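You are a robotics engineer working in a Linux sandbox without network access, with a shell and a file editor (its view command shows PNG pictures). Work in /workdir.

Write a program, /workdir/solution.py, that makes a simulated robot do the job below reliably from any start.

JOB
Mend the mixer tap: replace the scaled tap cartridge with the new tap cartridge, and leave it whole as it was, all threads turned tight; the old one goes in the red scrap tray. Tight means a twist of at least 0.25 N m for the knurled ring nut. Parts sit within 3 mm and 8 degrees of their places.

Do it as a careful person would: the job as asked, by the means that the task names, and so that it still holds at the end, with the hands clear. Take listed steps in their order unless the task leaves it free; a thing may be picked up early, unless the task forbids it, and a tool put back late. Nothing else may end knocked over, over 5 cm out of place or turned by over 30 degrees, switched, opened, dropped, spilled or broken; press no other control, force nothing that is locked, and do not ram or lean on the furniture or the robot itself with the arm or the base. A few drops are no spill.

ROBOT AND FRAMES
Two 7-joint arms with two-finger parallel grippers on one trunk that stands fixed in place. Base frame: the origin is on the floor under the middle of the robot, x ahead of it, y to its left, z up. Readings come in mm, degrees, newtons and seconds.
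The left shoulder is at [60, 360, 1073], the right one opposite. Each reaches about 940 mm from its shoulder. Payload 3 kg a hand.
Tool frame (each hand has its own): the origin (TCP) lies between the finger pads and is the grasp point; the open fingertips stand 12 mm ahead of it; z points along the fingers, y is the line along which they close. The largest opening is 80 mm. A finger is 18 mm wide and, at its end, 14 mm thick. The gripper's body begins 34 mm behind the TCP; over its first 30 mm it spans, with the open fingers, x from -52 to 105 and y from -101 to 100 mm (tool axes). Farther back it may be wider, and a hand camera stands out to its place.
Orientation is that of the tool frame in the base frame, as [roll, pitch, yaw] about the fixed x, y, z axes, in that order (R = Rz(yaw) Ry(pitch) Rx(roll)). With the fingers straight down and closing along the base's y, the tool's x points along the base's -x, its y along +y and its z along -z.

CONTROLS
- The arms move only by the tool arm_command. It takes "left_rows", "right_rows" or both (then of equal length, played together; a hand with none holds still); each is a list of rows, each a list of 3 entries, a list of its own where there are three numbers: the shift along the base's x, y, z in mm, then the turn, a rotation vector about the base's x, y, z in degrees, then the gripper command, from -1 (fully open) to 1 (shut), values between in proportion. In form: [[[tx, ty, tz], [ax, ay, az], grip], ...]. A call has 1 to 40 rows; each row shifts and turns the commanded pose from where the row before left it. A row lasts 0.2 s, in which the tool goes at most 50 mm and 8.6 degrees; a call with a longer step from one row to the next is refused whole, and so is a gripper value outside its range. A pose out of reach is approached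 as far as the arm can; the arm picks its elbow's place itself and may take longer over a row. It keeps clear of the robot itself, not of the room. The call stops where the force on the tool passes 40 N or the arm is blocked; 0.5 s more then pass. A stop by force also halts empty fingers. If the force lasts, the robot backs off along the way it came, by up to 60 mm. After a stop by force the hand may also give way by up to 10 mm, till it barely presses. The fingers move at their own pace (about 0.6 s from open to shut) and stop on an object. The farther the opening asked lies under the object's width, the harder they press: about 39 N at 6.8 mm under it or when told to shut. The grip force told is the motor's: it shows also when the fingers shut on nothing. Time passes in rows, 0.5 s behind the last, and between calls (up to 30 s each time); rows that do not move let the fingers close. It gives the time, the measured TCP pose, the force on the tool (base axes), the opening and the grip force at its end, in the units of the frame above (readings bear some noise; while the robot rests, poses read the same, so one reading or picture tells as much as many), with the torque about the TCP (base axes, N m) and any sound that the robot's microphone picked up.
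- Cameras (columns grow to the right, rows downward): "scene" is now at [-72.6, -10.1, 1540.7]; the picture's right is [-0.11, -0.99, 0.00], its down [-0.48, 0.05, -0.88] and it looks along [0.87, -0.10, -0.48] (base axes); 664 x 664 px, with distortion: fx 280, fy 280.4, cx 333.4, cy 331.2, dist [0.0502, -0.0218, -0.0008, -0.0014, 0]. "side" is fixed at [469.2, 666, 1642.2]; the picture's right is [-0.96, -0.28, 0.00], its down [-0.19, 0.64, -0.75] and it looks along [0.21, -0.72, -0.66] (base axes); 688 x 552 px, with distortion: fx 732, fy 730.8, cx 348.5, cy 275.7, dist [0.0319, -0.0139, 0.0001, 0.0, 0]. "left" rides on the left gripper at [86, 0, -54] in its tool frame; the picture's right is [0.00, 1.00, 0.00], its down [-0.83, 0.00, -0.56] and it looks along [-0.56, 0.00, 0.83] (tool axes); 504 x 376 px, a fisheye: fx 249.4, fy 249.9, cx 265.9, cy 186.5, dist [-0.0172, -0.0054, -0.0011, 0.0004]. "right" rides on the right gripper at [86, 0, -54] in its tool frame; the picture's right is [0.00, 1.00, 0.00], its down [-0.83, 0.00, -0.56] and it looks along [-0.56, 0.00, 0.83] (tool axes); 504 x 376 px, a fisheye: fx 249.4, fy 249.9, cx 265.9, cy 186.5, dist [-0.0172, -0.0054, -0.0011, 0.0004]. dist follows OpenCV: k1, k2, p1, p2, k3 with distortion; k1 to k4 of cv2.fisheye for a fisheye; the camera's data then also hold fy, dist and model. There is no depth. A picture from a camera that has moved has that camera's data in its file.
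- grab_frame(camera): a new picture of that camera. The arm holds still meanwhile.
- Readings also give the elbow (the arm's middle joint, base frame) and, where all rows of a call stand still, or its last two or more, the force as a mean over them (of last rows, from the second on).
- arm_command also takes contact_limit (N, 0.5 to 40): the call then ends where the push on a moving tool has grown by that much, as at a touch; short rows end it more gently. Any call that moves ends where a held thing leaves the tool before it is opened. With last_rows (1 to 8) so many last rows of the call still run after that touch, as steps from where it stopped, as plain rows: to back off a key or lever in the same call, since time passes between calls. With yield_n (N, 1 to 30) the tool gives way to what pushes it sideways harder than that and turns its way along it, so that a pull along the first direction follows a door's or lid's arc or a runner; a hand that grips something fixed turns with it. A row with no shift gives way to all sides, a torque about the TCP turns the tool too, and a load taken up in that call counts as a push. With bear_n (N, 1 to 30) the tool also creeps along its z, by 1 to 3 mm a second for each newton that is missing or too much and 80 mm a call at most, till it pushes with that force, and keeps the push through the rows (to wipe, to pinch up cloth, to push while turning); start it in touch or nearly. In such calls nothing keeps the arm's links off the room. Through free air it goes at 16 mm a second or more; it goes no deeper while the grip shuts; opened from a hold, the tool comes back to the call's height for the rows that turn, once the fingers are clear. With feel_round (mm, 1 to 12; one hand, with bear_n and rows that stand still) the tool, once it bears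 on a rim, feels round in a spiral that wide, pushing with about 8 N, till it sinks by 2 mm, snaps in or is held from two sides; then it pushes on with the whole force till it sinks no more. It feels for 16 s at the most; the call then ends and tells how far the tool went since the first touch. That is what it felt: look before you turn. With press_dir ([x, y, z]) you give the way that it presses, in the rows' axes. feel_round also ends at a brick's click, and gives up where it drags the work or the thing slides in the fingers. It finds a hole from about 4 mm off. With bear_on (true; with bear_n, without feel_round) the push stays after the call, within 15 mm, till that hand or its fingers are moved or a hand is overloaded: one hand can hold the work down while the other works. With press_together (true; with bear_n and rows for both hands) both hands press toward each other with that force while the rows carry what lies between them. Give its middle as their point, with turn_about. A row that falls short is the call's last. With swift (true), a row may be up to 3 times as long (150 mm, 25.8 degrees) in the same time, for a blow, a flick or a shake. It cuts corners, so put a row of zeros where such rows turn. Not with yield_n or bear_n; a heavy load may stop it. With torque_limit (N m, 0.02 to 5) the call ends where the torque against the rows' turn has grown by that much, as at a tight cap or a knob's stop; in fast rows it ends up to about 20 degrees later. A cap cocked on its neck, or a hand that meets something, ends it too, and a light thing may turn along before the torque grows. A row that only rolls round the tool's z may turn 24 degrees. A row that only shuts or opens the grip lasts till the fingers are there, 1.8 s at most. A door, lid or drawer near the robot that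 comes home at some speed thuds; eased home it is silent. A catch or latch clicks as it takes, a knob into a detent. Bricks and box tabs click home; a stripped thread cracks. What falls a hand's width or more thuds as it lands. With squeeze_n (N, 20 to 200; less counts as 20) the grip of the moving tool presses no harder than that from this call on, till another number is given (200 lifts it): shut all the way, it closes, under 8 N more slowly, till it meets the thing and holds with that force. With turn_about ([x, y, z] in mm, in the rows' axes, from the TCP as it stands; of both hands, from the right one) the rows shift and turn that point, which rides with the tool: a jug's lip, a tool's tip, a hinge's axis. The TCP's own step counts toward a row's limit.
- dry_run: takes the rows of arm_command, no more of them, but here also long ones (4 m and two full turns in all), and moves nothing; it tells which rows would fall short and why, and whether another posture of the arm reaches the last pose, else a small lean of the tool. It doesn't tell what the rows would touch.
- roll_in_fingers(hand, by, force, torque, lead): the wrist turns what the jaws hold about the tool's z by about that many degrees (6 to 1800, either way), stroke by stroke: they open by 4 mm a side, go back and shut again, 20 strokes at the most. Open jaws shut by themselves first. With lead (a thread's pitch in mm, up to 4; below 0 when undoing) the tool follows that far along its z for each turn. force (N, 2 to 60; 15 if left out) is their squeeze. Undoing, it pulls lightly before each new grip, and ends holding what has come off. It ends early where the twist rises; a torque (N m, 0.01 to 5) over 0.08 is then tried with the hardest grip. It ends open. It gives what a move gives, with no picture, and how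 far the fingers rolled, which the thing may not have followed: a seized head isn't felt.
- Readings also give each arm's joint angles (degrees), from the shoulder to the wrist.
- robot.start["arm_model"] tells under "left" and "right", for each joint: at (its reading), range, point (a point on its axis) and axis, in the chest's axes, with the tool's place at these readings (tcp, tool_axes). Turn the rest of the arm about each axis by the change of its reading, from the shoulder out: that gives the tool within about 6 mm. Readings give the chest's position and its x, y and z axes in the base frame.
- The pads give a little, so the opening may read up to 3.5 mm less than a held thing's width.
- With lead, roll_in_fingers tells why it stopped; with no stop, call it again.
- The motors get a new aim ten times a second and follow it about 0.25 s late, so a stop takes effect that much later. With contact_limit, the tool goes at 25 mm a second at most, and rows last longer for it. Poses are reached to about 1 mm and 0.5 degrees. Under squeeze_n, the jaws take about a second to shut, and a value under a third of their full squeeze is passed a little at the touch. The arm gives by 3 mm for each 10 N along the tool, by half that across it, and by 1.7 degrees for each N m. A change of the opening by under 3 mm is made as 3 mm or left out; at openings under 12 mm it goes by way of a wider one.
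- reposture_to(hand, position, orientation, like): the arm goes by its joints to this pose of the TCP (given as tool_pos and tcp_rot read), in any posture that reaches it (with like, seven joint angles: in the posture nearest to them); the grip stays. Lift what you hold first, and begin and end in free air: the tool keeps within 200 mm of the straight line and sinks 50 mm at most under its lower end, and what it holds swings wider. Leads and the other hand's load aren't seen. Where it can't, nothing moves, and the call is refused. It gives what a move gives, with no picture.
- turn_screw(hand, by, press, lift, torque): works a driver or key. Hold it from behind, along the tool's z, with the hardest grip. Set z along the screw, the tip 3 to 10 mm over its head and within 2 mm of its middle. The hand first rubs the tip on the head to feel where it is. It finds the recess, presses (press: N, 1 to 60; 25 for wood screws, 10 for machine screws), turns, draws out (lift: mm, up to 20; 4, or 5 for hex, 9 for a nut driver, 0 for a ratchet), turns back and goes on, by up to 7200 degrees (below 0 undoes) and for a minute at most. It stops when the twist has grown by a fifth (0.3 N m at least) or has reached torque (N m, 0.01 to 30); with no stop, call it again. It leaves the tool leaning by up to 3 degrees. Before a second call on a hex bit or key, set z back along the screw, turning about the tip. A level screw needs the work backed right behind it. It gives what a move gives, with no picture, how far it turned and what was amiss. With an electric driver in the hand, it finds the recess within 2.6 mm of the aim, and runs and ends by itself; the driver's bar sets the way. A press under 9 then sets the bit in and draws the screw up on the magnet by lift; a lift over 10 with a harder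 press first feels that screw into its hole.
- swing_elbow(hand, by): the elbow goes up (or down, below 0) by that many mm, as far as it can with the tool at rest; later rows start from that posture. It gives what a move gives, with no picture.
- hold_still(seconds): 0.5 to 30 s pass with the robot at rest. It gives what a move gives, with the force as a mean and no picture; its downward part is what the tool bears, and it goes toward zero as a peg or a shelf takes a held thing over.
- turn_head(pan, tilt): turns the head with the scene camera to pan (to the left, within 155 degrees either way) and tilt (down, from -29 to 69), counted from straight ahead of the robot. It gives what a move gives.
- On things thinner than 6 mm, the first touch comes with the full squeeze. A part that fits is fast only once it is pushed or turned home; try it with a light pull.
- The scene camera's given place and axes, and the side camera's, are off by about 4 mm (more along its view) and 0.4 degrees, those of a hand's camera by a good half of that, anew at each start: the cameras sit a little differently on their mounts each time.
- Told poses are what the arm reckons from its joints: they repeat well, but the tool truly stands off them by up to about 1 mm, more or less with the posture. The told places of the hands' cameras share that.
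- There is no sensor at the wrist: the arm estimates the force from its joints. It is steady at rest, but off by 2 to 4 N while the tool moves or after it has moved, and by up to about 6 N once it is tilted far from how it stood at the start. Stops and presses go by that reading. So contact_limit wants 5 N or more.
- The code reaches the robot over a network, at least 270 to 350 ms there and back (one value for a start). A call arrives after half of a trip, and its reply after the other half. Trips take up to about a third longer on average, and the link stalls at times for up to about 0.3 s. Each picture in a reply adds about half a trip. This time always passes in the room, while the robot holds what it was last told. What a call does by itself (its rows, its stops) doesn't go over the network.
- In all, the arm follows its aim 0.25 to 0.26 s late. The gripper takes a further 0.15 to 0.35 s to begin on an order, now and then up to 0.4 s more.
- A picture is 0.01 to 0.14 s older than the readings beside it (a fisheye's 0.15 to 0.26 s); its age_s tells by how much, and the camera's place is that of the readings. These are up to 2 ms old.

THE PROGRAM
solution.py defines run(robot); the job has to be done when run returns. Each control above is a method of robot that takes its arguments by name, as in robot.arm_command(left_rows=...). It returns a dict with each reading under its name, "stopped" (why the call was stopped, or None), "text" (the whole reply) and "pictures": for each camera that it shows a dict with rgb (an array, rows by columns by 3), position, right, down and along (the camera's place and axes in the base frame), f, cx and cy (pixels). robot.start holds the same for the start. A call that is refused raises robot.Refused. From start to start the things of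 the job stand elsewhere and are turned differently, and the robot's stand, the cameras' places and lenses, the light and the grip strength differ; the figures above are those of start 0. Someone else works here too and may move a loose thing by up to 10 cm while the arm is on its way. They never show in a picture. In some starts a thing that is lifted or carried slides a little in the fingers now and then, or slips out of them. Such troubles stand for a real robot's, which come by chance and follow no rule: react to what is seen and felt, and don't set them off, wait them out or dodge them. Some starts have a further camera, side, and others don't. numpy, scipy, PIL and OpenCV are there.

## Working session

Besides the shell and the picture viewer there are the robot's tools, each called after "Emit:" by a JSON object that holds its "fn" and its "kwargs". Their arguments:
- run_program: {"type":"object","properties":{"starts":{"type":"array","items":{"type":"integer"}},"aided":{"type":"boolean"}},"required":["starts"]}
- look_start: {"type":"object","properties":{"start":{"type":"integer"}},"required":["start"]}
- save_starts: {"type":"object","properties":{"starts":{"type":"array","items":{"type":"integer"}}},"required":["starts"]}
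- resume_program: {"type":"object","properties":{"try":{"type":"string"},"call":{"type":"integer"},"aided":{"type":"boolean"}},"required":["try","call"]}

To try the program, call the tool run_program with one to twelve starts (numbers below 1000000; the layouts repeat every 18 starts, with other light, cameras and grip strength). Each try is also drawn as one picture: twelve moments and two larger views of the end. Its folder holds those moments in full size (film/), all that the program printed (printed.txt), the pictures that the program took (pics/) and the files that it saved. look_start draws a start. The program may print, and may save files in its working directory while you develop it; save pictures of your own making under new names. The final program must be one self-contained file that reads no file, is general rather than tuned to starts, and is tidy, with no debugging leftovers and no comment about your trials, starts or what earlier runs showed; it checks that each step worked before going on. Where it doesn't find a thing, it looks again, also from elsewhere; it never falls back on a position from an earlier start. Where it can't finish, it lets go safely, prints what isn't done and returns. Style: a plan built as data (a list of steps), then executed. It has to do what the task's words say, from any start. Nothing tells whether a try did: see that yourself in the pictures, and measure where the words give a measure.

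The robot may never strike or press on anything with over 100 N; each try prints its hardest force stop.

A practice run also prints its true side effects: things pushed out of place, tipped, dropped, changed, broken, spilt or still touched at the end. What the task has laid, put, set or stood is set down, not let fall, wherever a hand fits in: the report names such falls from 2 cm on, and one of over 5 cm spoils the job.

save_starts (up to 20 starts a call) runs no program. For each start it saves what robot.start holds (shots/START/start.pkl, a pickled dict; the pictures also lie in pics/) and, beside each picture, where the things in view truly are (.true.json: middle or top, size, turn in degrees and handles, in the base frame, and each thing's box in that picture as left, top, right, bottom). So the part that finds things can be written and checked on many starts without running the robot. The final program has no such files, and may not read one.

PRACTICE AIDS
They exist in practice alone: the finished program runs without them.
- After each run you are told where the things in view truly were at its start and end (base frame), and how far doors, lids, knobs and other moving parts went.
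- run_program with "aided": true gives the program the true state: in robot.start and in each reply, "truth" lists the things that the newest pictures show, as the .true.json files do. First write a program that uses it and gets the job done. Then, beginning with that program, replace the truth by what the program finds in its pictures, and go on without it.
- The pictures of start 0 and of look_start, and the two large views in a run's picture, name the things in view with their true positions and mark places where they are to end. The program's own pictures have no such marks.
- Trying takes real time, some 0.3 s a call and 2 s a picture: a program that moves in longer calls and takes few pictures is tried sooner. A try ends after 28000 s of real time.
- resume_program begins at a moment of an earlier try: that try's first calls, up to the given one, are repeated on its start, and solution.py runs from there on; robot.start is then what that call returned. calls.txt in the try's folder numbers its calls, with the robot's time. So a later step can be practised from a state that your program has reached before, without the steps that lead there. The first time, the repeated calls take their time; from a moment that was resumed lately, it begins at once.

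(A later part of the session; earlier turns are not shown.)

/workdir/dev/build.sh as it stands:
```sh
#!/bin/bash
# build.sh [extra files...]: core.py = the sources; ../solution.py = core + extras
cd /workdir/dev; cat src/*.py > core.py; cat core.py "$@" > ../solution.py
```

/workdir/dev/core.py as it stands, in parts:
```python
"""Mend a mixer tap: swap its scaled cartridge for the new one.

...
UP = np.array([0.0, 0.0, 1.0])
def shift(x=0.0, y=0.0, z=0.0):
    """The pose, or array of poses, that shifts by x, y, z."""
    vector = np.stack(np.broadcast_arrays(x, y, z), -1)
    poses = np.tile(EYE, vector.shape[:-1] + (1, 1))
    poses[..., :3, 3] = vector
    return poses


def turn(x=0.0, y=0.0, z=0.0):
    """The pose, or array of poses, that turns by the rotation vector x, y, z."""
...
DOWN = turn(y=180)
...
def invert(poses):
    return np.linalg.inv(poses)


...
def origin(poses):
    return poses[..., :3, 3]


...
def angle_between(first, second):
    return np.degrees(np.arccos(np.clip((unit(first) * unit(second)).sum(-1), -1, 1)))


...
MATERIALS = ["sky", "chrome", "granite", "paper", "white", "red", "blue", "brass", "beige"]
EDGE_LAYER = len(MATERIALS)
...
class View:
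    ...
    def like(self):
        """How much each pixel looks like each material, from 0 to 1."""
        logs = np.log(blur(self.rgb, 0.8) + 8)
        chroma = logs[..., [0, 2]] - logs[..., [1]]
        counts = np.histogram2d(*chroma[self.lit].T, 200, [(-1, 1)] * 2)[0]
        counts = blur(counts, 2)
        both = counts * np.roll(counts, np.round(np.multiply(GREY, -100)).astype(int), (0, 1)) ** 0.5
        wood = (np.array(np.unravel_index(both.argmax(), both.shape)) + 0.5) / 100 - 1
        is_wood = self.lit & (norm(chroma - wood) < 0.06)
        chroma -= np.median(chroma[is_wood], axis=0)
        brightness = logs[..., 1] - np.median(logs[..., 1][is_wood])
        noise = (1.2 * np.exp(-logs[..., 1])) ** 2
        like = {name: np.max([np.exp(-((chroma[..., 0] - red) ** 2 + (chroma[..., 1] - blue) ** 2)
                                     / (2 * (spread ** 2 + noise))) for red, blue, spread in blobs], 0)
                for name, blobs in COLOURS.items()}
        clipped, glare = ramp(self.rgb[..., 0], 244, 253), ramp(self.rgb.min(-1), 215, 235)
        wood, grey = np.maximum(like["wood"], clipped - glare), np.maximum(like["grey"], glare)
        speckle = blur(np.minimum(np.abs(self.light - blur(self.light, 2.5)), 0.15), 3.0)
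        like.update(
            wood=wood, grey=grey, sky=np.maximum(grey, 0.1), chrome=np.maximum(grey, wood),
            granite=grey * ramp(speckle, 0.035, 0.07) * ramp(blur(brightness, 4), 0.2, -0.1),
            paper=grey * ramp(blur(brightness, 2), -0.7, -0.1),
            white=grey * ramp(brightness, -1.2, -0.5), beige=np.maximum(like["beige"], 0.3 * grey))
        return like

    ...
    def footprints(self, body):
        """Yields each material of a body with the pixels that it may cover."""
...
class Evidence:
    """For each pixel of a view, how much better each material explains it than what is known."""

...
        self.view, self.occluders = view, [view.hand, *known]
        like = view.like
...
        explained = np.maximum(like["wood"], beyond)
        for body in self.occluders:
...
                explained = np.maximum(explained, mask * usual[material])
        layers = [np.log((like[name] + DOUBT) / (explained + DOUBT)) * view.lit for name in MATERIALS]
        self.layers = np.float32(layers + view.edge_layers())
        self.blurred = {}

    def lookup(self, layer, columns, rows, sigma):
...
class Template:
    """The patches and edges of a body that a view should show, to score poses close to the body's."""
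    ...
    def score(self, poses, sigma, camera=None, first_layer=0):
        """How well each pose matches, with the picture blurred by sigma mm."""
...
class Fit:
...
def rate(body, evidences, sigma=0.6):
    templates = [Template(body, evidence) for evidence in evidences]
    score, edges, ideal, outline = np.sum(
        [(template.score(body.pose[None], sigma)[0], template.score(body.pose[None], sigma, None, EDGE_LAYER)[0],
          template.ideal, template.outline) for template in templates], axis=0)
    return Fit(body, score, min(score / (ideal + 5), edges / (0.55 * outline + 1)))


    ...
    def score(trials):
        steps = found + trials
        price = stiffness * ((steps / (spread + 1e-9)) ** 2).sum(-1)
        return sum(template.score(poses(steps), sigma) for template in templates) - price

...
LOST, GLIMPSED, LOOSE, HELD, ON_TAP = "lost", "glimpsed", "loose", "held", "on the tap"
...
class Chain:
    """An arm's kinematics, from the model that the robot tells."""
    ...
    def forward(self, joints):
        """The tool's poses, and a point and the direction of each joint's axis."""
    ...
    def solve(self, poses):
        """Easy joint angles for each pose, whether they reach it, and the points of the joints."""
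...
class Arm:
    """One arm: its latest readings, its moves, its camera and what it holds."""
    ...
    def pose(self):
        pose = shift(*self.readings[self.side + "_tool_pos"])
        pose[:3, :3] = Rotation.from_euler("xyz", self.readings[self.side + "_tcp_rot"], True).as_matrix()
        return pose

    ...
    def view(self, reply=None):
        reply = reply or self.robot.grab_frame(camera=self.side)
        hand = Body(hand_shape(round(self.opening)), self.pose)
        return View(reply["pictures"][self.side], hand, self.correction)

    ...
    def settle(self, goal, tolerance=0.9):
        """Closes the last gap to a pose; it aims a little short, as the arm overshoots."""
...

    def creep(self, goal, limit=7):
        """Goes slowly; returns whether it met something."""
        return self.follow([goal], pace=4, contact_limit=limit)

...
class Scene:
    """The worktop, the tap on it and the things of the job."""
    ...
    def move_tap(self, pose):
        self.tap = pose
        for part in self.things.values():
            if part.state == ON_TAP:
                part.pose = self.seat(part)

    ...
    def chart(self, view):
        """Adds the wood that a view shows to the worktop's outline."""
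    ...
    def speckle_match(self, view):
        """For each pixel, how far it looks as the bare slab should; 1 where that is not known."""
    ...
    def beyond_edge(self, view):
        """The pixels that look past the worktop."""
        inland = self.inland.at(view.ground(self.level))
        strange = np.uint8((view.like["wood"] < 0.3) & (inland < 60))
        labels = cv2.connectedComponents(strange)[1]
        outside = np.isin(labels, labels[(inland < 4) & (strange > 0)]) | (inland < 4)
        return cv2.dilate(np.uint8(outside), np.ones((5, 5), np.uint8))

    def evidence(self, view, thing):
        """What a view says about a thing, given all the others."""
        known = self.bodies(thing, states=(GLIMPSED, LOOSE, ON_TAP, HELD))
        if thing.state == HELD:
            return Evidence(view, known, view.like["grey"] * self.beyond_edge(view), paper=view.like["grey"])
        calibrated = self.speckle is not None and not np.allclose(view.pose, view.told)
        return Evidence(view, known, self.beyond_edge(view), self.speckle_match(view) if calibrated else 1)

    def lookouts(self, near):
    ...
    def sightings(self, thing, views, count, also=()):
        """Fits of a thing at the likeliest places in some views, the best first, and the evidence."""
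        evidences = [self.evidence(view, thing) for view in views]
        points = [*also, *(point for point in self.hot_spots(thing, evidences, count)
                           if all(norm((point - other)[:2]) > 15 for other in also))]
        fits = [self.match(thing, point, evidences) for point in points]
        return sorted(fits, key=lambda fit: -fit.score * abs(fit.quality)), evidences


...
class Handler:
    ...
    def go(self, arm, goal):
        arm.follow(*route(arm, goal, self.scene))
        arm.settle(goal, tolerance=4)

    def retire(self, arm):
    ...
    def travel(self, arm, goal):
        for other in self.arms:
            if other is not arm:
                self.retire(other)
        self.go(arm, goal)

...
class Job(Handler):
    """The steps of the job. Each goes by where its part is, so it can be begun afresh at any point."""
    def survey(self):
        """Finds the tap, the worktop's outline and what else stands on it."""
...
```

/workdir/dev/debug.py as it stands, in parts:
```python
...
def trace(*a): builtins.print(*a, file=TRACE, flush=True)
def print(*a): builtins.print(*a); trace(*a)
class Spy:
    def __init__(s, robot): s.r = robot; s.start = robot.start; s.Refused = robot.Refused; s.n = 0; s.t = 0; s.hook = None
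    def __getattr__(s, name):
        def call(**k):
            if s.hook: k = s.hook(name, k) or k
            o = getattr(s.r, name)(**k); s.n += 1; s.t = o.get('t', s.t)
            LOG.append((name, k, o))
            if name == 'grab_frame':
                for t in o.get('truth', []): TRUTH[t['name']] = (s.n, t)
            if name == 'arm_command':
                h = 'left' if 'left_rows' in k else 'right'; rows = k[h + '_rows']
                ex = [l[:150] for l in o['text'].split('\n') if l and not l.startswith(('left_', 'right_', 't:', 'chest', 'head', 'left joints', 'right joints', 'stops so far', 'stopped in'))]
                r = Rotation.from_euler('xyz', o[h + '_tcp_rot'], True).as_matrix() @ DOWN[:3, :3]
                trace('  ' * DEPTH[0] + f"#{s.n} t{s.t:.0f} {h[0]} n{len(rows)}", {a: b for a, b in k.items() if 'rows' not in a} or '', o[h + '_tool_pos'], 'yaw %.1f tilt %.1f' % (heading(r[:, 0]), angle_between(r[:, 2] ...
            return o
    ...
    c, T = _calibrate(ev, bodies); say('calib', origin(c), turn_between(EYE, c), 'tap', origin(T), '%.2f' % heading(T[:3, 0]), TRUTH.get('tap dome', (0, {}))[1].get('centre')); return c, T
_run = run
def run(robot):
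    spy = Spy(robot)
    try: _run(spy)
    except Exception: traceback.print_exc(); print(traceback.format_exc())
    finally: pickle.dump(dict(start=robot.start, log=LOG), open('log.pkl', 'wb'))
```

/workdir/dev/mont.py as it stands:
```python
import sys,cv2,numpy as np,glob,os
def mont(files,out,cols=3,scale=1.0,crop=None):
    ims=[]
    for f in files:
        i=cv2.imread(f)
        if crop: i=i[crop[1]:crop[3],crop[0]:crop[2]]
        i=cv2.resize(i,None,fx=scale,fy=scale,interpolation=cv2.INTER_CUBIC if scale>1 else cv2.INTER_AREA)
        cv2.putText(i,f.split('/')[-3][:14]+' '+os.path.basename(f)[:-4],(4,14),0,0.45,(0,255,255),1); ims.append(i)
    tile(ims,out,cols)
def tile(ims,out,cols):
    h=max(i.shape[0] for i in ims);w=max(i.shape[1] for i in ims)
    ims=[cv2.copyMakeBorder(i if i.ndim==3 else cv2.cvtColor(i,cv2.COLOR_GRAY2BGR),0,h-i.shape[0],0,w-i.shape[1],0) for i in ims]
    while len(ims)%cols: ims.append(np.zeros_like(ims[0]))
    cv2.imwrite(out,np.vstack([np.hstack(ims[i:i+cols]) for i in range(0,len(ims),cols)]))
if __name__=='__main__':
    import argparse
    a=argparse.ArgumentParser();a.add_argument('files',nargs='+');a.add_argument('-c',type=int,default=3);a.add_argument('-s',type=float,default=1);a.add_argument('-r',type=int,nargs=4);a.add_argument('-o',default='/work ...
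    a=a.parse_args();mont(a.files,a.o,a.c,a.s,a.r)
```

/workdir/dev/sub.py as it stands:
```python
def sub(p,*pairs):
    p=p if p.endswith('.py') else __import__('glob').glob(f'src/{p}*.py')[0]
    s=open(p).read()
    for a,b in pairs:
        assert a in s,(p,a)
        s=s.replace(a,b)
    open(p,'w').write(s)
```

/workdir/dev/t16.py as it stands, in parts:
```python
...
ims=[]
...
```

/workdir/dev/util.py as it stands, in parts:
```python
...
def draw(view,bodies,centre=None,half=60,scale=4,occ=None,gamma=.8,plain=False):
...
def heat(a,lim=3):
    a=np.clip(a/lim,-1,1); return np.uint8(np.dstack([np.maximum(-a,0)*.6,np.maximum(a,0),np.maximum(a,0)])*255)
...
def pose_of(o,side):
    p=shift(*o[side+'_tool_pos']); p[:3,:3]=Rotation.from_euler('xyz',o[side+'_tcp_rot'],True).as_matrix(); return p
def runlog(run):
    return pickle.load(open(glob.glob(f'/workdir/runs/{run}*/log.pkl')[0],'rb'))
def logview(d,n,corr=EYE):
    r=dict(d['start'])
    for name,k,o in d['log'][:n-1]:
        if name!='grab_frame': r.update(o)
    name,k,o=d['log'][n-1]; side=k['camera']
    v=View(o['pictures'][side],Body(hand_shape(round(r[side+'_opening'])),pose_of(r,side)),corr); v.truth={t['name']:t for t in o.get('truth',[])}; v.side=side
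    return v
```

```bash
cd /workdir/dev; cat > t18.py <<'E'
from util import *
d=runlog('019_start0'); ims=[]
S=Scene(); T=S.things
S.move_tap(shift(698,149.6,910.6)@turn(z=90)); 
for n in (10,12,14,73,75): S.chart(logview(d,n))
T['tray'].pose=shift(621.7,-149.6,910.6)@turn(z=101.1); T['tray'].state=LOOSE
p=T['scaled cartridge']; p.pose=shift(621.9,-150,914.6); p.state=LOOSE
for n in (85,88,90,92):
    v=logview(d,n); e=S.evidence(v,p); f=rate(p,[e]); t=Template(p,e)
    print(n,f.score,t.ideal,t.outline,t.score(p.pose[None],.6,None,EDGE_LAYER),f.quality)
    ims.append(draw(v,[p],p.middle,half=70,scale=3,occ=[p,v.hand]))
    v.rgb=np.float32(heat(e.layers[MATERIALS.index('beige')])[...,::-1]); ims.append(draw(v,[],p.middle,half=70,scale=3,gamma=1))
cv2.imwrite('m.png',np.vstack([np.hstack(ims[0::2]),np.hstack(ims[1::2])]))
E
rm -f m.png; python t18.py
```

```text
85 -10.958211360397843 53.8030470142662 33.73783652979766 [4.52] -0.1863544818985192
88 -8.779167145760795 53.10910276643875 33.843448130301866 [5.12] -0.1510807554721229
90 5.4057931309580045 52.911265813930754 33.632357322726726 [6.45] 0.09334614008139366
92 10.09957552052204 50.84044282275951 33.922278871893454 [9.12] 0.18086488949556903
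```

View /workdir/dev/m.png

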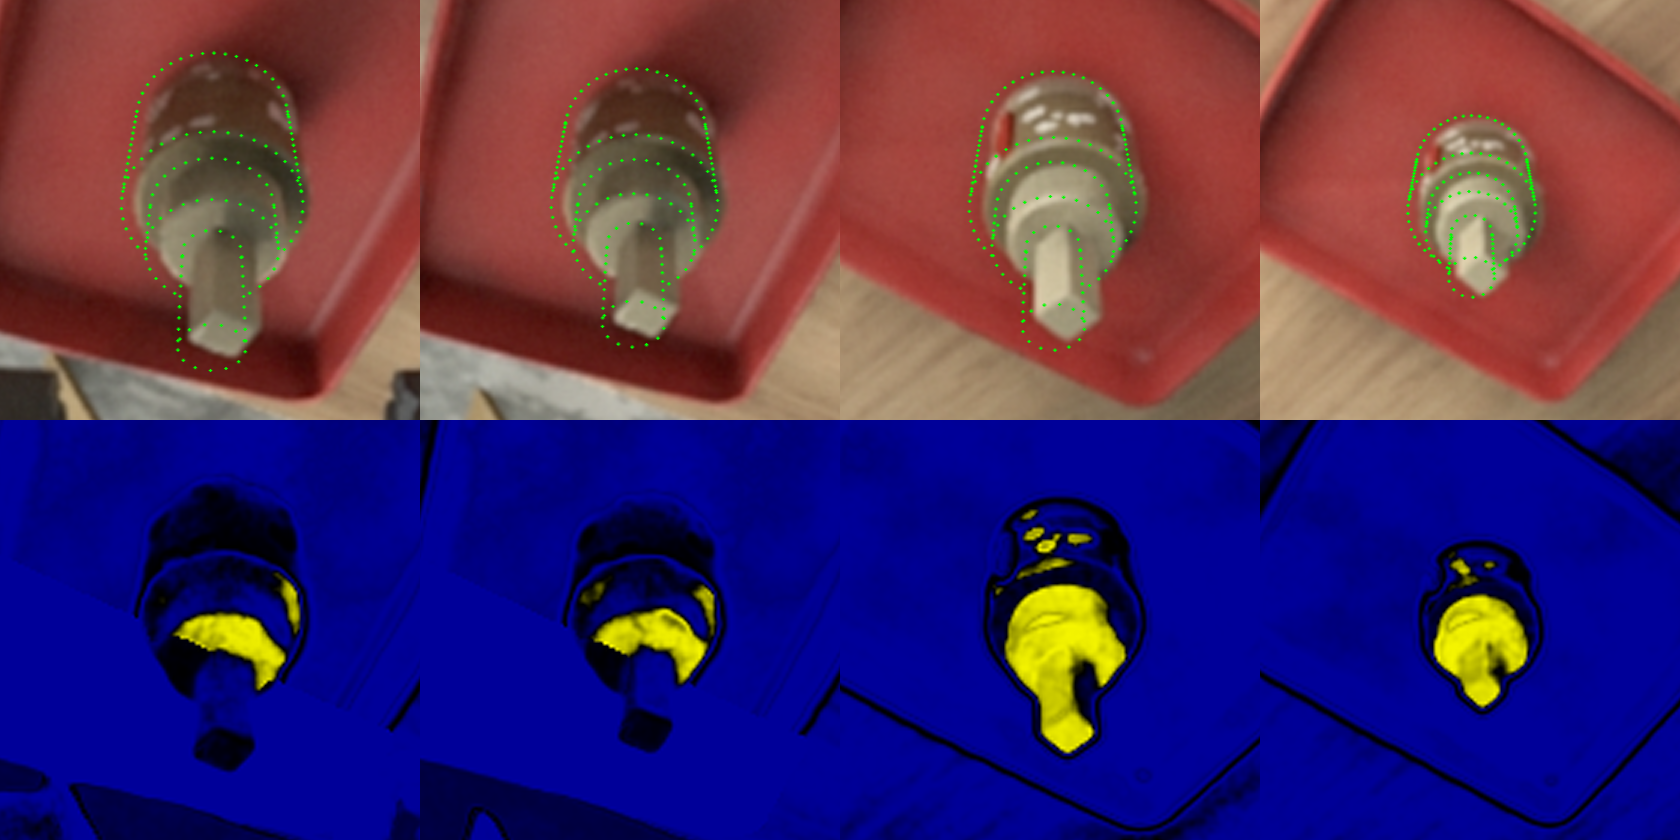

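```bash
cd /workdir/dev; python - <<'E'
from util import *
d=runlog('019_start0'); last=None
for i,(name,k,o) in enumerate(d['log'],1):
    if name=='grab_frame':
        for t in o['truth']:
            if t['name']=='knurled ring nut':
                if t['centre']!=last: print('moved',i,t['centre'])
                last=t['centre']; seen=i
                if 130<i<275: print(i,end=' ')
    elif 'out of reach' in o['text'] or i in (161,159):
        print(i,o['left_joint angles'],[l for l in o['text'].split('\n') if 'reach' in l][:1])
print(d['start']['arm_model']['left']['range'])
E
grep -n "hold_still\|dry_run" e*.py | head -5
```

```text
moved 67 [761.0, 299.0, 955.0]
131 133 135 140 142 146 149 154 156 159 [-154.2, -62.4, 86.8, 87.5, 62.4, 94.0, 26.4] []
161 [-156.3, -79.4, 85.1, 58.7, 59.4, 81.6, 53.6] []
163 [-163.8, -77.7, 89.6, 52.1, 72.7, 72.8, -89.3] ['left hand out of reach, approached as far as the arm can: row 21 (row 21: joint 1 at its end (1 is at the shoulder); short by 2.0 mm and 4.0 degrees)']
164 [-163.5, -76.8, 91.0, 52.7, 72.7, 69.5, -109.5] ['left hand out of reach, approached as far as the arm can: row 3 (row 3: joint 1 at its end (1 is at the shoulder); short by 3.0 mm and 4.0 degrees)']
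165 [-164.0, -76.3, 91.8, 52.2, 72.8, 68.7, -118.3] ['left hand out of reach, approached as far as the arm can: row 2 (row 2: joint 1 at its end (1 is at the shoulder); short by 4.0 mm and 6.0 degrees)']
166 [-163.7, -77.0, 90.2, 52.8, 76.6, 67.6, -136.0] ['left hand out of reach, approached as far as the arm can: row 3 (row 3: joint 1 at its end (1 is at the shoulder); short by 3.0 mm and 4.0 degrees)']
179 191 193 195 197 200 202 204 206 208 210 212 217 219 221 223 226 229 231 233 238 [-163.7, -62.5, 90.5, 80.8, 78.2, 95.1, -35.5] ['left hand out of reach, approached as far as the arm can: row 11 (row 11: joint 1 at its end (1 is at the shoulder); short by 5.0 mm and 6.0 degrees)']
239 [-163.5, -64.5, 88.5, 80.9, 81.1, 95.9, -39.6] ['left hand out of reach, approached as far as the arm can: row 1 (row 1: joint 1 at its end (1 is at the shoulder); short by 4.0 mm and 3.0 degrees)']
240 [-163.6, -64.2, 88.8, 80.9, 81.5, 95.6, -42.2] ['left hand out of reach, approached as far as the arm can: row 1 (row 1: joint 1 at its end (1 is at the shoulder); short by 5.0 mm and 5.0 degrees)']
241 [-163.7, -64.0, 89.0, 80.7, 81.7, 95.3, -43.7] ['left hand out of reach, approached as far as the arm can: row 1 (row 1: joint 1 at its end (1 is at the shoulder); short by 5.0 mm and 6.0 degrees)']
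242 [-164.0, -63.4, 88.8, 80.2, 81.2, 96.0, -43.9] ['left hand out of reach, approached as far as the arm can: row 1 (row 1: joint 1 at its end (1 is at the shoulder); short by 4.0 mm and 0.0 degrees)']
258 moved 271 [703.0, 241.0, 955.0]
271 274 [[-164.0, 164.0], [-99.0, 99.0], [-164.0, 164.0], [6.0, 174.0], [-164.0, 164.0], [-33.0, 179.0], [-209.0, 119.0]]
```

```bash
cd /workdir/dev; cat > t19.py <<'E'
from util import *
d=runlog(sys.argv[1]); ch=Chain(d['start'],'left'); last=None
for i,(name,k,o) in enumerate(d['log'],1):
    if name=='arm_command' and 'left_rows' in k:
        P=pose_of(o,'left'); j=np.array(o['left_joint angles'])
        if last is None or np.abs(j-last)[:6].max()>float(sys.argv[2]):
            last=j; s=ch.solve(P[None]); print(i,origin(P).round(),'tilt %2.0f'%angle_between(P[:3,2],-UP),j.round().astype(int),np.round(o['left_elbow']).astype(int),'| mine',s[0][0].round().astype(int))
E
python t19.py 019_start0 22
```

```text
2 [ 701.  154. 1119.] tilt  0 [ 11  22   8  82  -3  77 -70] [ 247  311 1336] | mine [ 13  22   6  82  -3  77 -71]
20 [710. 410. 960.] tilt  0 [ -5  24   1 102   0  54 -94] [ 264  377 1327] | mine [ -3  24  -1 102   1  54 -95]
25 [ 698.  149. 1090.] tilt  0 [19 22 -1 86  0 72 18] [ 243  298 1337] | mine [13 22  7 86 -3 72 20]
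29 [818. 430. 966.] tilt  0 [-2 46 -5 65  4 69 -7] [ 344  377 1233] | mine [-5 46 -1 65  1 69 -6]
34 [ 698.  149. 1090.] tilt  0 [18 22  0 86  0 72 18] [ 244  300 1336] | mine [13 22  7 86 -3 72 20]
36 [ 698.  148. 1043.] tilt  0 [  -1   25   23   90  -11   67 -159] [ 263  331 1327] | mine [  11   23    9   91   -4   66 -163]
40 [ 698.  149. 1046.] tilt  0 [24 23 -7 91  3 66 68] [ 246  288 1332] | mine [12 23  7 91 -3 66 71]
42 [ 698.  149. 1046.] tilt  0 [  -2   25   25   90  -11   67 -157] [ 262  334 1328] | mine [  11   23    9   91   -4   66 -161]
44 [ 698.  149. 1047.] tilt  0 [23 23 -5 91  2 66 67] [ 246  290 1332] | mine [13 23  7 91 -3 66 70]
46 [ 698.  149. 1047.] tilt  1 [  -4   25   26   91  -12   66 -157] [ 261  336 1330] | mine [  11   23    9   92   -4   65 -162]
49 [ 698.  150. 1047.] tilt  0 [22 23 -4 90  2 67 67] [ 248  292 1331] | mine [12 23  7 91 -3 67 70]
51 [ 698.  150. 1046.] tilt  1 [  -5   26   28   90  -12   68 -158] [ 265  338 1326] | mine [  11   23    9   90   -3   67 -163]
56 [ 698.  150. 1046.] tilt  0 [21 23 -3 91  2 66 67] [ 248  293 1332] | mine [13 23  7 91 -3 67 69]
58 [ 698.  149. 1046.] tilt  0 [  -5   26   28   90  -13   68 -157] [ 265  338 1327] | mine [  11   23    9   91   -4   67 -162]
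61 [ 698.  148. 1049.] tilt  0 [21 23 -3 90  1 67 67] [ 249  293 1331] | mine [13 23  7 90 -3 67 69]
66 [ 745.  326. 1125.] tilt  0 [ -4  24   9  77  -4  78 -70] [ 265  362 1327] | mine [  2  24   1  77   0  78 -72]
72 [ 622. -148. 1043.] tilt  0 [  27   46   27   58  -19   80 -100] [ 292  200 1239] | mine [  35   44   12   58   -9   79 -104]
74 [ 622. -150. 1043.] tilt  0 [40 44  5 57 -3 79 44] [ 271  177 1243] | mine [36 44 12 57 -8 79 45]
76 [ 698.  148. 1102.] tilt  0 [   0   23   23   85   -9   74 -127] [ 253  328 1335] | mine [  12   22    7   85   -3   74 -130]
80 [ 622. -150.  995.] tilt  0 [  27   46   24   64  -18   73 -100] [ 294  201 1236] | mine [  34   45   13   64  -10   72 -103]
97 [ 663.  -76. 1058.] tilt 30 [  8  42  32  68   9  73 -90] [ 315  279 1260] | mine [ 20  39  13  68  23  75 -96]
99 [ 560. -141. 1058.] tilt 30 [ 34  17  12 110  -7  24   4] [ 191  252 1352] | mine [ 30  17  16 109 -10  24   6]
101 [ 619.  -18. 1126.] tilt  0 [ 18  23  21  81  -8  78 -81] [ 236  273 1334] | mine [ 24  22  12  81  -5  77 -83]
107 [ 696. -173. 1097.] tilt 30 [ 42  40  -1  65 -17  49  35] [ 257  181 1262] | mine [ 36  40   9  65 -25  50  39]
109 [ 724.   56. 1097.] tilt 30 [  8  19  17  99   9  35 -29] [ 234  311 1345] | mine [ 14  19  10  99  13  35 -31]
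111 [ 527. -326. 1096.] tilt 30 [  39   44   32   63  -43   56 -134] [ 244  156 1250] | mine [  49   41   15   64  -30   52 -139]
113 [ 390.  360. 1357.] tilt  0 [-14 -34   8 108   5 106  -6] [ -43  321 1380] | mine [  0 -34   0 108   0 106  -1]
117 [ 620.  160. 1125.] tilt  0 [ -7   7  28 103  -3  71   7] [ 175  335 1378] | mine [ 12   6   8 103  -1  71   5]
119 [ 800.  160. 1081.] tilt  0 [   0   53   37   42  -29   91 -126] [ 353  311 1209] | mine [  13   49    5   43   -4   88 -133]
121 [ 390.  360. 1356.] tilt  0 [-39 -38  22 108  14 108 -18] [ -25  250 1368] | mine [  0 -34   0 108   0 105   0]
137 [ 897.  182. 1058.] tilt 30 [ -9  52  36  60 -34  46  10] [ 354  358 1216] | mine [ 9 46  4 62 -1 42 -3]
139 [ 620.  340. 1080.] tilt  0 [-40   2  43 115  -2  63  18] [ 152  365 1386] | mine [  1   2   1 115   0  63  17]
141 [ 800.  340. 1080.] tilt  0 [-25  47  48  60 -33  86 -74] [ 329  419 1249] | mine [  1  38   1  61  -1  80 -88]
143 [ 918.  266. 1123.] tilt 30 [ -8  53  33  45 -34  58  17] [ 358  355 1206] | mine [ 6 49  1 46 -5 55  8]
147 [ 389.  361. 1356.] tilt  0 [-62 -46  31 106  24 113 -30] [  16  184 1345] | mine [  0 -34   0 108   0 106   0]
151 [ 898.  318. 1058.] tilt 30 [-140  -61  116   64   53   52   -1] [ 334  230 1195] | mine [  5  43  -1  67 -13  42  27]
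153 [ 620.  520. 1081.] tilt  0 [-122  -32   94  108   34   73  -24] [ 222  256 1337] | mine [-10   6  -6 110   1  64  -1]
155 [ 800.  519. 1081.] tilt  0 [-164  -63  105   48   60   98 -119] [ 362  354 1197] | mine [ -11   44   -2   51    2   85 -103]
157 [ 906.  478. 1057.] tilt 30 [-152  -75   96   55   73   64    3] [ 371  291 1145] | mine [ -4  47  -4  59 -12  47  30]
159 [ 620.  700. 1081.] tilt  0 [-154  -62   87   88   62   94   26] [ 346  313 1224] | mine [-22  19 -11  92   4  70  56]
161 [ 801.  614. 1058.] tilt 30 [-156  -79   85   59   59   82   54] [ 376  311 1138] | mine [ -8  43  -8  61 -25  70  84]
168 [ 622. -149. 1081.] tilt  0 [-109  -71   89   46   76  104  -22] [ 235  105 1178] | mine [37 45 11 50 -8 85  0]
176 [ 547. -158. 1057.] tilt 30 [-68 -79  82 101  89  67 -22] [  18   44 1143] | mine [ 33  18  15 107 -27  29  37]
178 [ 619.  -19. 1126.] tilt  0 [ -95  -60   88   77   61   98 -160] [ 164   97 1235] | mine [  24   22   13   81   -5   77 -128]
180 [ 698. -174. 1096.] tilt 30 [-100  -78   83   61   82   71    3] [ 194   71 1145] | mine [ 36  41   9  65 -24  50  38]
182 [ 746.   73. 1097.] tilt 30 [-107  -63   90   87   92   83  -75] [ 221  115 1217] | mine [ 11  23  10  92  22  44 -53]
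184 [ 544. -305. 1096.] tilt 30 [-83 -75  86  68  87  70 -18] [ 106   48 1158] | mine [ 44  37  15  72 -19  43  19]
186 [ 389.  360. 1357.] tilt  0 [-71 -49  33 106  27 116 -35] [  39  161 1331] | mine [  0 -34   0 108   0 106   0]
190 [ 620.  160. 1080.] tilt  0 [-90 -55  84 103  55  87 -15] [ 144  106 1260] | mine [ 12   8   8 108  -1  65  20]
192 [ 804.  148. 1003.] tilt  0 [-136  -66  112   51   58   89  -47] [ 329  203 1172] | mine [ 14  49   4  55  -3  77 -28]
198 [ 391.  359. 1356.] tilt  0 [-85 -57  35 105  34 122 -44] [  86  129 1302] | mine [  0 -34   0 108   0 105   0]
214 [ 894.  160. 1058.] tilt 30 [-132  -79   89   54   86   68   -8] [ 329  185 1133] | mine [ 13  48   2  59 -12  45  20]
216 [ 621.  341. 1080.] tilt  0 [-105  -68   75  110   64   96  -54] [ 210  105 1211] | mine [  1   2   1 115   0  63 -12]
218 [ 799.  340. 1082.] tilt  0 [-143  -60  105   58   56   94 -154] [ 335  255 1215] | mine [   0   38    2   62   -1   80 -133]
224 [ 391.  360. 1356.] tilt  0 [-98 -64  34 103  40 129 -53] [ 139  115 1273] | mine [  0 -33   0 108   0 106   0]
228 [ 898.  362. 1058.] tilt 30 [-143  -79   87   64  102   76  -44] [ 356  239 1140] | mine [ -3  42   2  69  10  41 -22]
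230 [ 620.  520. 1081.] tilt  0 [-129  -76   72  104   71  103 -133] [ 311  177 1175] | mine [-10   6  -6 110   1  65 -92]
232 [ 800.  435. 1057.] tilt 30 [-139  -85   77   65   64   90 -118] [ 349  215 1121] | mine [  4  38  -3  68 -29  76 -81]
234 [ 906.  477. 1059.] tilt 30 [-153  -79   89   54   80   67 -177] [ 373  291 1134] | mine [  -6   48   -1   58  -15   48 -149]
236 [ 621.  701. 1080.] tilt  0 [-156  -73   78   86   73  102   24] [ 364  313 1182] | mine [-22  19 -11  92   4  70  56]
243 [ 621. -151. 1080.] tilt  1 [-108  -72   86   48   79  104    8] [ 230  100 1174] | mine [36 44 11 52 -8 84 31]
249 [ 623.   26. 1015.] tilt  0 [ -91  -74   84   93   74   95 -171] [ 149   60 1166] | mine [  20   22   12   98   -5   61 -132]
270 [ 761.  299. 1004.] tilt  0 [-126  -77   86   80   78   96  -42] [ 307  161 1151] | mine [  4  31   2  85  -1  64 -10]
279 [ 672.  295. 1064.] tilt 30 [-107  -60   82  113   89   92 -102] [ 218  128 1239] | mine [  0   6   1 117  37  47 -82]
282 [ 703.  241. 1052.] tilt  0 [-112  -69   84   90   69   95 -159] [ 245  119 1194] | mine [   7   19    4   95   -2   65 -124]
284 [ 671.  296. 1064.] tilt 30 [-107  -61   81  113   89   92 -102] [ 217  125 1237] | mine [  1   5   0 118  36  46 -82]
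287 [ 654.  241. 1038.] tilt 30 [-87 -82  79 125  94  69 -36] [ 125   46 1135] | mine [  7   2   4 131 -20  17  28]
289 [ 703.  240. 1052.] tilt  1 [-111  -66   86   91   66   93 -158] [ 241  122 1204] | mine [   7   19    4   96   -2   65 -123]
292 [ 736.  296. 1064.] tilt 30 [-145  -59  104   64   75  116 -141] [ 335  262 1219] | mine [  -3   36    2   68   24   93 -125]
294 [ 703.  240. 1082.] tilt  0 [-112  -62   86   88   63   94 -172] [ 241  134 1223] | mine [   7   18    5   92   -2   69 -139]
299 [ 641.  256. 1064.] tilt 30 [-88 -74  76 127  93  73 -55] [ 127   58 1177] | mine [  6  -2   4 134   7  19 -11]
304 [ 702.  240. 1082.] tilt  0 [-112  -60   88   88   61   93 -186] [ 239  137 1231] | mine [   6   18    5   92   -1   69 -153]
309 [ 641.  257. 1065.] tilt 30 [-88 -74  76 127  93  74 -55] [ 128   59 1179] | mine [  6  -3   4 134   8  19 -12]
314 [ 703.  240. 1029.] tilt  0 [-111  -67   88   92   67   91 -129] [ 242  119 1197] | mine [  7  20   4  97  -2  63 -93]
319 [ 640.  240. 1064.] tilt 30 [-85 -80  76 126  90  70 -35] [ 112   46 1148] | mine [  6  -2   5 133 -18  20  27]
324 [ 705.  242. 1082.] tilt  0 [-113  -61   88   87   60   93 -171] [ 242  138 1230] | mine [   6   19    5   92   -2   70 -139]
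327 [ 736.  296. 1064.] tilt 30 [-145  -58  106   65   73  115 -140] [ 334  263 1222] | mine [  -3   36    2   69   24   92 -124]
329 [ 671.  296. 1065.] tilt 30 [-106  -55   84  114   85   87 -102] [ 209  139 1262] | mine [  1   5   0 118  36  46 -82]
332 [ 390.  361. 1357.] tilt  0 [-94 -61  35 103  38 127 -51] [ 125  119 1284] | mine [  0 -33   0 108   0 106   0]
```

```bash
cd /workdir/dev; python - <<'E'
from sub import sub
sub('20',('''    def __init__(self, view, known=(), beyond=0.0, granite=1.0, paper=1.0):
        self.view, self.occluders = view, [view.hand, *known]
        like = view.like
        usual = dict(like, granite=like["grey"] * granite, paper=paper, hand=1)
        explained = np.maximum(like["wood"], beyond)
        for body in self.occluders:
            for material, mask in view.footprints(body):
                explained = np.maximum(explained, mask * usual[material])
''','''    def __init__(self, view, known=(), beyond=0.0, granite=1.0, paper=1.0):
        self.view, self.occluders = view, [view.hand, *known]
        like = view.like
        usual = dict(like, granite=like["grey"] * granite, paper=paper, hand=1)
        masks = [footprint for body in self.occluders for footprint in view.footprints(body)]
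        explained = np.maximum(like["wood"], beyond)
        for material, mask in masks:
            if material == "red":
                explained *= 1 - cv2.erode(mask, np.ones((25, 25), np.uint8))
        for material, mask in masks:
            explained = np.maximum(explained, mask * usual[material])
'''))
sub('40',('''    def evidence(self, view, thing):
        """What a view says about a thing, given all the others."""
''','''    def evidence(self, view, thing, wary=False):
        """What a view says about a thing, given all the others.

        A search is wary of colours on the leaflet and beyond the worktop; a closer look is not.
        """
'''),('''        if thing.state == HELD:
            return Evidence(view, known, view.like["grey"] * self.beyond_edge(view), paper=view.like["grey"])
        calibrated = self.speckle is not None and not np.allclose(view.pose, view.told)
        return Evidence(view, known, self.beyond_edge(view), self.speckle_match(view) if calibrated else 1)''',
'''        calibrated = self.speckle is not None and not np.allclose(view.pose, view.told)
        granite, clutter = self.speckle_match(view) if calibrated else 1, 1 if wary else view.like["grey"]
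        return Evidence(view, known, clutter * self.beyond_edge(view), granite, clutter)'''),
 ("evidences = [self.evidence(view, thing) for view in views]","evidences = [self.evidence(view, thing, wary=not also) for view in views]"))
sub('30',('''    def creep(self''','''    def raise_elbow(self):
        """Swings the elbow back to the top, from where it wanders off in long moves."""
        joints = np.vstack([self.chain.solve(self.pose[None])[0], self.joints])
        easy, actual = self.chain.forward(joints)[1][:, 3]
        if easy[2] > actual[2] + 8:
            self.readings.update(self.robot.swing_elbow(hand=self.side, by=float(easy[2] - actual[2] + 10)))

    def creep(self'''))
sub('60',("        arm.settle(goal, tolerance=4)\n","        arm.raise_elbow()\n        arm.settle(goal, tolerance=4)\n"))
sub('debug.py',("            if name == 'arm_command':","            if name in ('swing_elbow', 'reposture_to'): trace('  ' * DEPTH[0] + f'#{s.n} t{s.t:.0f}', name, k, o[k['hand'] + '_tool_pos'], o[k['hand'] + '_joint angles'], o['text'].split('\\n')[0][:100])\n            if name == 'arm_command':"))
E
cat > e14.py <<'E'
def run(robot):
    spy = Spy(robot); job = Job(spy); job.survey(); rng = np.random.default_rng(1); arm = job.main
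    P = [(800,160,1081,-150,0),None,(897,182,1058,-15,30),(620,340,1080,15,0),(800,340,1080,-90,0),(918,266,1123,0,30),None,(898,318,1058,15,30),(620,520,1081,15,0),(800,519,1081,-90,0),(906,478,1057,30,30),(620,700,1081,90,0),(801,614,1058,90,30),(860,632,1080,-95,30),(622,-149,1081,-45,0),None,(547,-158,1057,-30,30),None,(560,360,1000,120,0),(700,500,1000,-120,0),(540,300,1100,0,-30),(750,100,1150,0,0)]
    for p in P:
        goal = arm.rest if p is None else shift(*p[:3]) @ turn(z=p[3]) @ DOWN @ turn(y=p[4])
        try: job.travel(arm, goal)
        except Setback as e: print('setback', e)
        print(p, arm.joints.round().astype(int), arm.chain.solve(arm.pose[None])[0][0].round().astype(int), 't', spy.t)
E
./build.sh debug.py e14.py; sed -i 's/for n in (85,88,90,92):/for n in (85,88,90,92):/; s/v=logview(d,n); e=/v=logview(d,n,C); e=/' t18.py; grep calib ../runs/019_start0/trace.txt ../runs/019_start10/trace.txt
```

```text
../runs/019_start0/trace.txt:calib [-2.2  0.5 -4.1] [-0.1 -0.  -0. ] tap [698.3 149.2 910.6] 89.94 [698.0, 150.0, 1036.0]
../runs/019_start10/trace.txt:calib [-0.1  1.3  5. ] [-0.1  0.  -0. ] tap [648.3 149.  910.3] 90.03 [648.0, 150.0, 1036.0]
```

Emit:
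{"fn": "run_program", "kwargs": {"starts": [0]}}

```text
start 0: the program ran to its end; ended at 148 s after 49 calls; force stops 0; side effects: none; picture: runs/020_start0/film.png
truly, at the start (base frame, mm): new tap cartridge middle [621.0, 25.0, 945.0], turned -126.0 degrees; tap dome middle [698.0, 150.0, 1036.0], turned -90.0 degrees; tap lever middle [698.0, 189.0, 1077.0], turned -90.0 degrees; tray top [622.0, -149.0, 914.0], turned -79.0 degrees
truly, at the end (base frame, mm): new tap cartridge middle [621.0, 25.0, 945.0], turned -126.0 degrees; tap dome middle [698.0, 150.0, 1036.0], turned -90.0 degrees; tap lever middle [698.0, 189.0, 1077.0], turned -90.0 degrees; tray top [622.0, -149.0, 914.0], turned -79.0 degrees; tap leaflet middle [975.0, 88.0, 1043.0], turned -90.0 degrees; red scrap tray middle [622.0, -149.0, 922.0], turned -79.0 degrees
truly, parts that move: top left new kitchen units drawer slides from 0 (shut) to 475 (open) mm: 0 at the start, 0 to 0 on the way, 0 at the end; second left new kitchen units drawer slides from 0 (shut) to 475 (open) mm: 0 at the start, 0 to 0 on the way, 0 at the end; top right new kitchen units drawer slides from 0 (shut) to 475 (open) mm: 0 at the start, 0 to 0 on the way, 0 at the end
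(800, 160, 1081, -150, 0) [  10   50   12   41   -9   89 -132] [  13   50    5   42   -4   89 -133] t 17.1
None [ -8 -34   4 108   2 106  -3] [  0 -33   0 108   0 106   0] t 24.0
setback the left arm fell short
(897, 182, 1058, -15, 30) [  7  52  10  30 -10 119   2] [ 10  51   2  30  -3 119   0] t 33.6
(620, 340, 1080, 15, 0) [  1   2   1 115   0  63  17] [  1   2   1 115   0  63  17] t 36.8
(800, 340, 1080, -90, 0) [ -5  39  11  61  -7  81 -86] [  1  38   1  61  -1  80 -88] t 41.2
setback the left arm fell short
(918, 266, 1123, 0, 30) [  1  60   8  22  -7 102 -72] [  2  55   1  32  -1  98 -73] t 47.4
None [-11 -34   7 108   4 106  -5] [  0 -34   0 108   0 105   0] t 53.1
setback the left arm fell short
(898, 318, 1058, 15, 30) [ -3  58  10  28  -2 115  15] [  0  57   2  29   5 115  13] t 61.4
(620, 520, 1081, 15, 0) [-18   6   2 110   0  65  -1] [-10   6  -6 110   1  65  -1] t 64.9
(800, 519, 1081, -90, 0) [-19  44  14  52  -9  85 -99] [ -11   44   -2   52    2   84 -103] t 69.4
setback the left arm fell short
(906, 478, 1057, 30, 30) [-15  58  10  29  -7  96 -83] [-11  58  -1  30   2  96 -85] t 74.3
(620, 700, 1081, 90, 0) [-13  20 -21  92   7  70  54] [-22  19 -11  92   4  69  57] t 80.2
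setback the left arm fell short
(801, 614, 1058, 90, 30) [-26  61  -7  25  27 104  65] [-27  59   0  29  21 102  65] t 86.1
setback the left arm fell short
(860, 632, 1080, -95, 30) [-23  60   6  26  -3  94  -3] [-20  59  -3  28   5  93  -5] t 93.5
(622, -149, 1081, -45, 0) [ 31  47  22  50 -16  86   3] [37 45 11 50 -8 86  0] t 101.1
None [ -3 -34   2 108   1 105  -1] [  0 -34   0 108   0 106   0] t 107.0
setback the left arm fell short
(547, -158, 1057, -30, 30) [ 36  59  25  29 -12 121  22] [ 40  58   9  29   0 120  19] t 117.6
None [  2 -34  -1 108   0 105   0] [  0 -34   0 108   0 105  -1] t 123.7
(560, 360, 1000, 120, 0) [-18  -3  18 133   1  50 119] [ -2  -3   2 133   0  50 120] t 129.9
(700, 500, 1000, -120, 0) [ -41   26   33   98  -16   60 -123] [  -9   22   -4   99    2   59 -134] t 137.8
(540, 300, 1100, 0, -30) [-15 -26  24 150  14  25  -1] [  3 -24   4 150  -5  25  12] t 144.5
(750, 100, 1150, 0, 0) [  5  45  33  46 -23  95  28] [18 41  5 46 -4 93 22] t 148.1
```

```bash
cd /workdir/dev; grep -B1 swing ../runs/020_start0/trace.txt | cut -c1-220; python - <<'E'
from util import *
import subprocess
s=open('t18.py').read().replace("d=runlog","C=shift(-2.2,.5,-4.1)@turn(x=-.1)\nd=runlog"); open('t18.py','w').write(s)
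E
python t18.py; cat t12.py | head -40
```

```text
#4 t29 l n30  [727.2, 241.6, 1123.1] yaw -9.7 tilt 19.8 F [0.5, -2.7, -1.0] Tz -0.17 w 80.1  ['left hand out of reach, approached as far as the arm can: row 20 (row 20: the arm is stretched; short by 28.0 mm and 2.0 degr
#5 t30 swing_elbow {'hand': 'left', 'by': 18.62666825599058} [727.0, 241.7, 1123.1] [7.2, 52.9, 11.7, 27.4, -10.8, 120.1, 2.1] t: 30.4
--
#11 t43 l n16  [816.7, 328.7, 1080.0] yaw -77.4 tilt 4.2 F [-0.3, -2.0, -0.1] Tz 0.03 w 80.1  ['left hand out of reach, approached as far as the arm can: row 4 (row 4: the arm is stretched; short by 4.0 mm and 2.0 degree
#12 t44 swing_elbow {'hand': 'left', 'by': 23.5077138349493} [816.4, 329.2, 1079.9] [0.1, 57.0, 7.7, 28.1, -6.5, 99.5, -73.6] t: 44.4
--
#32 t89 l n29  [793.5, 631.3, 1057.4] yaw 19.3 tilt 3.0 F [-0.7, -1.5, -0.1] Tz -0.23 w 80.1  ['left hand out of reach, approached as far as the arm can: row 12 (row 12: the arm is stretched; short by 4.0 mm and 4.0 degr
#33 t90 swing_elbow {'hand': 'left', 'by': 24.499436814470073} [793.5, 631.4, 1056.4] [-23.2, 59.6, 7.1, 27.8, -3.1, 92.6, -0.3] t: 90.5
--
#39 t113 l n25  [533.6, -119.0, 1055.4] yaw -27.7 tilt 27.7 F [0.1, -0.8, -2.3] Tz -0.08 w 80.1  ['left hand out of reach, approached as far as the arm can: row 23 (row 23: the arm is stretched; short by 38.0 mm and 3.0 
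#40 t114 swing_elbow {'hand': 'left', 'by': 31.739559271695043} [533.4, -119.2, 1055.7] [35.2, 58.5, 25.7, 29.9, -12.7, 120.3, 22.3] t: 114.4
--
#47 t143 l n22  [539.2, 298.8, 1100.7] yaw 0.5 tilt 29.8 F [-0.3, -0.8, 0.6] Tz -0.11 w 80.1  
#48 t144 swing_elbow {'hand': 'left', 'by': 25.454073340749574} [539.6, 299.0, 1100.6] [-14.9, -26.2, 23.5, 149.8, 13.6, 25.3, -1.4] t: 144.5
85 29.79690652996781 53.7250252579403 33.73588780587481 [24.38] 0.5073970832552162
88 31.686665755146592 53.15396446942401 33.84054854865465 [25.71] 0.5448754189717658
90 38.36057597297024 53.13707369562476 33.838885204012286 [24.98] 0.6598298389390238
92 39.27744620756173 51.21465946104021 34.156522633442854 [25.69] 0.6987046899178161
from util import *
C=pickle.load(open('calib.pkl','rb')); ims=[]
NM={'tap lever':'lever','tap dome':'dome','knurled ring nut':'ring nut','scaled tap cartridge':'scaled cartridge','new tap cartridge':'new cartridge'}
def eq(f,ev):
    out=[]
    for E in ev:
        T=Template(f.body,E); m=T.layer>=EDGE_LAYER; w=T.weights.copy()
        T.weights=w*m; a=T.score(f.body.pose[None],.6)[0]; out.append(round(float((a+T.toll)/(T.toll*5+1e-9)),2))
    return out
class R0:
    def __init__(s,st): s.start=st
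for run in RUNS:
    d=data(run); c,T=C[run]; s=Scene()
    for k in('lever','dome','ring nut','scaled cartridge'): s.things[k].state=ON_TAP
    s.move_tap(T)
    A=[Arm(R0(d['start']),h,dict(d['start'])) for h in('left','right')]; V=[a.first_view for a in A]
    for v in V: s.chart(v)
    for name in('leaflet','tray','new cartridge'):
        th=s.things[name]; ev=[s.evidence(v,th) for v in V]
        b=max([s.match(th,p,ev) for p in s.hot_spots(th,ev,2)],key=lambda f:f.score); th.pose=b.body.pose; th.state=GLIMPSED
    s.learn_speckle([viewof(e,c) for e in d['log'] if e['tag']=='tap'])
    L=d['log']; cur=None
    for i,e in enumerate(L):
        k,_,n=e['tag'].partition(' ')
        if k=='held': cur=n
        if k=='held' and n in('tap lever','tap dome'): s.things[NM[n]].state=LOST
        if k=='search' and cur in('tap lever','tap dome','new tap cartridge'):
            th=s.things[NM[cur]]; th.state=LOST; ev=[s.evidence(viewof(e,c),th)]; t=time.time(); tt=tr(e,cur)
            fits=[s.match(th,p,ev) for p in s.hot_spots(th,ev,3)]
            print(run,'search',cur,tt and tt['centre'],[(f.body.middle.round().tolist(),round(float(f.quality),2),eq(f,ev)) for f in fits],'%.1fs'%(time.time()-t)); cur=None
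        if k=='part' and L[i-1]['tag']==e['tag'] and n in('tap lever','tap dome','new tap cartridge'):
            th=s.things[NM[n]]; tt=tr(e,n) or tr(L[i-1],n); vs=[viewof(x,c) for x in L[i-1:i+1]]; ev=[s.evidence(v,th) for v in vs]
            if not tt: continue
            P=np.array(tt['centre'])+[8,-6,0]; out=[]
            for lean in(False,True):
                t=time.time(); f=s.match(th,P,ev,lean); out.append(f)
                print('   ',n,'lean' if lean else 'flat','err',(f.body.middle-tt['centre']).round(1),'tilt %.0f/%s yaw %.0f/%s'%(angle_between(f.body.pose[:3,2],UP),tt['tilt'],wrap(heading(f.body.pose[:3,0])-180),tt['yaw']),'q %.2f s %.0f %.1fs'%(f.quality,f.score,time.time()-t),eq(f,ev))
            f=max(out,key=lambda f:f.score); th.pose=f.body.pose; th.state=LOOSE
            ims.append(draw(vs[0],[f.body],f.body.middle,80,1.9,occ=[f.body,vs[0].hand]))
tile(ims,'../m.png',6)
```

```bash
cd /workdir/dev; python - <<'E'
from sub import sub
sub('20',('beige=np.maximum(like["beige"], 0.3 * grey))','beige=np.maximum(like["beige"], 0.3 * grey + 0.2 * wood))'))
sub('debug.py',("_run = run\n",'''CASES = []; JOB = []; SPY = []
_view = Arm.view
def _numbered(self, reply=None):
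    v = _view(self, reply); v.n = 0 if reply else SPY[0].n; v.side = self.side; v.corr = self.correction; return v
Arm.view = _numbered
_evidence = Scene.evidence
def _case(self, view, thing, wary=False):
    import sys
    f = sys._getframe(1); names = []
    while f: names.append(f.f_code.co_name); f = f.f_back
    kind = next((n for n in names if n in ('confirm', 'check_hold', 'inspect', 'locate', 'glimpse')), '?')
    CASES.append(dict(kind=kind, thing=thing.name, n=view.n, side=view.side, corr=invert(view.told) @ view.pose, tap=self.tap, things={k: (t.pose.copy(), t.state) for k, t in self.things.items()}))
    JOB[:] = [self]
    return _evidence(self, view, thing, wary)
Scene.evidence = _case
_run = run
'''),("    spy = Spy(robot)\n","    spy = Spy(robot); SPY[:] = [spy]\n    if 'chaos' in globals(): chaos(spy)\n"),
("dict(start=robot.start, log=LOG)","dict(start=robot.start, log=LOG, cases=CASES, charts=JOB and (np.float16(JOB[0].wood), np.float16(JOB[0].inland.values), JOB[0].speckle))"))
E
./build.sh debug.py; du -sh ../runs; df -h /workdir | tail -1
```

```text
486M	../runs
/dev/vda        252G  2.2G   80G   3% /
```

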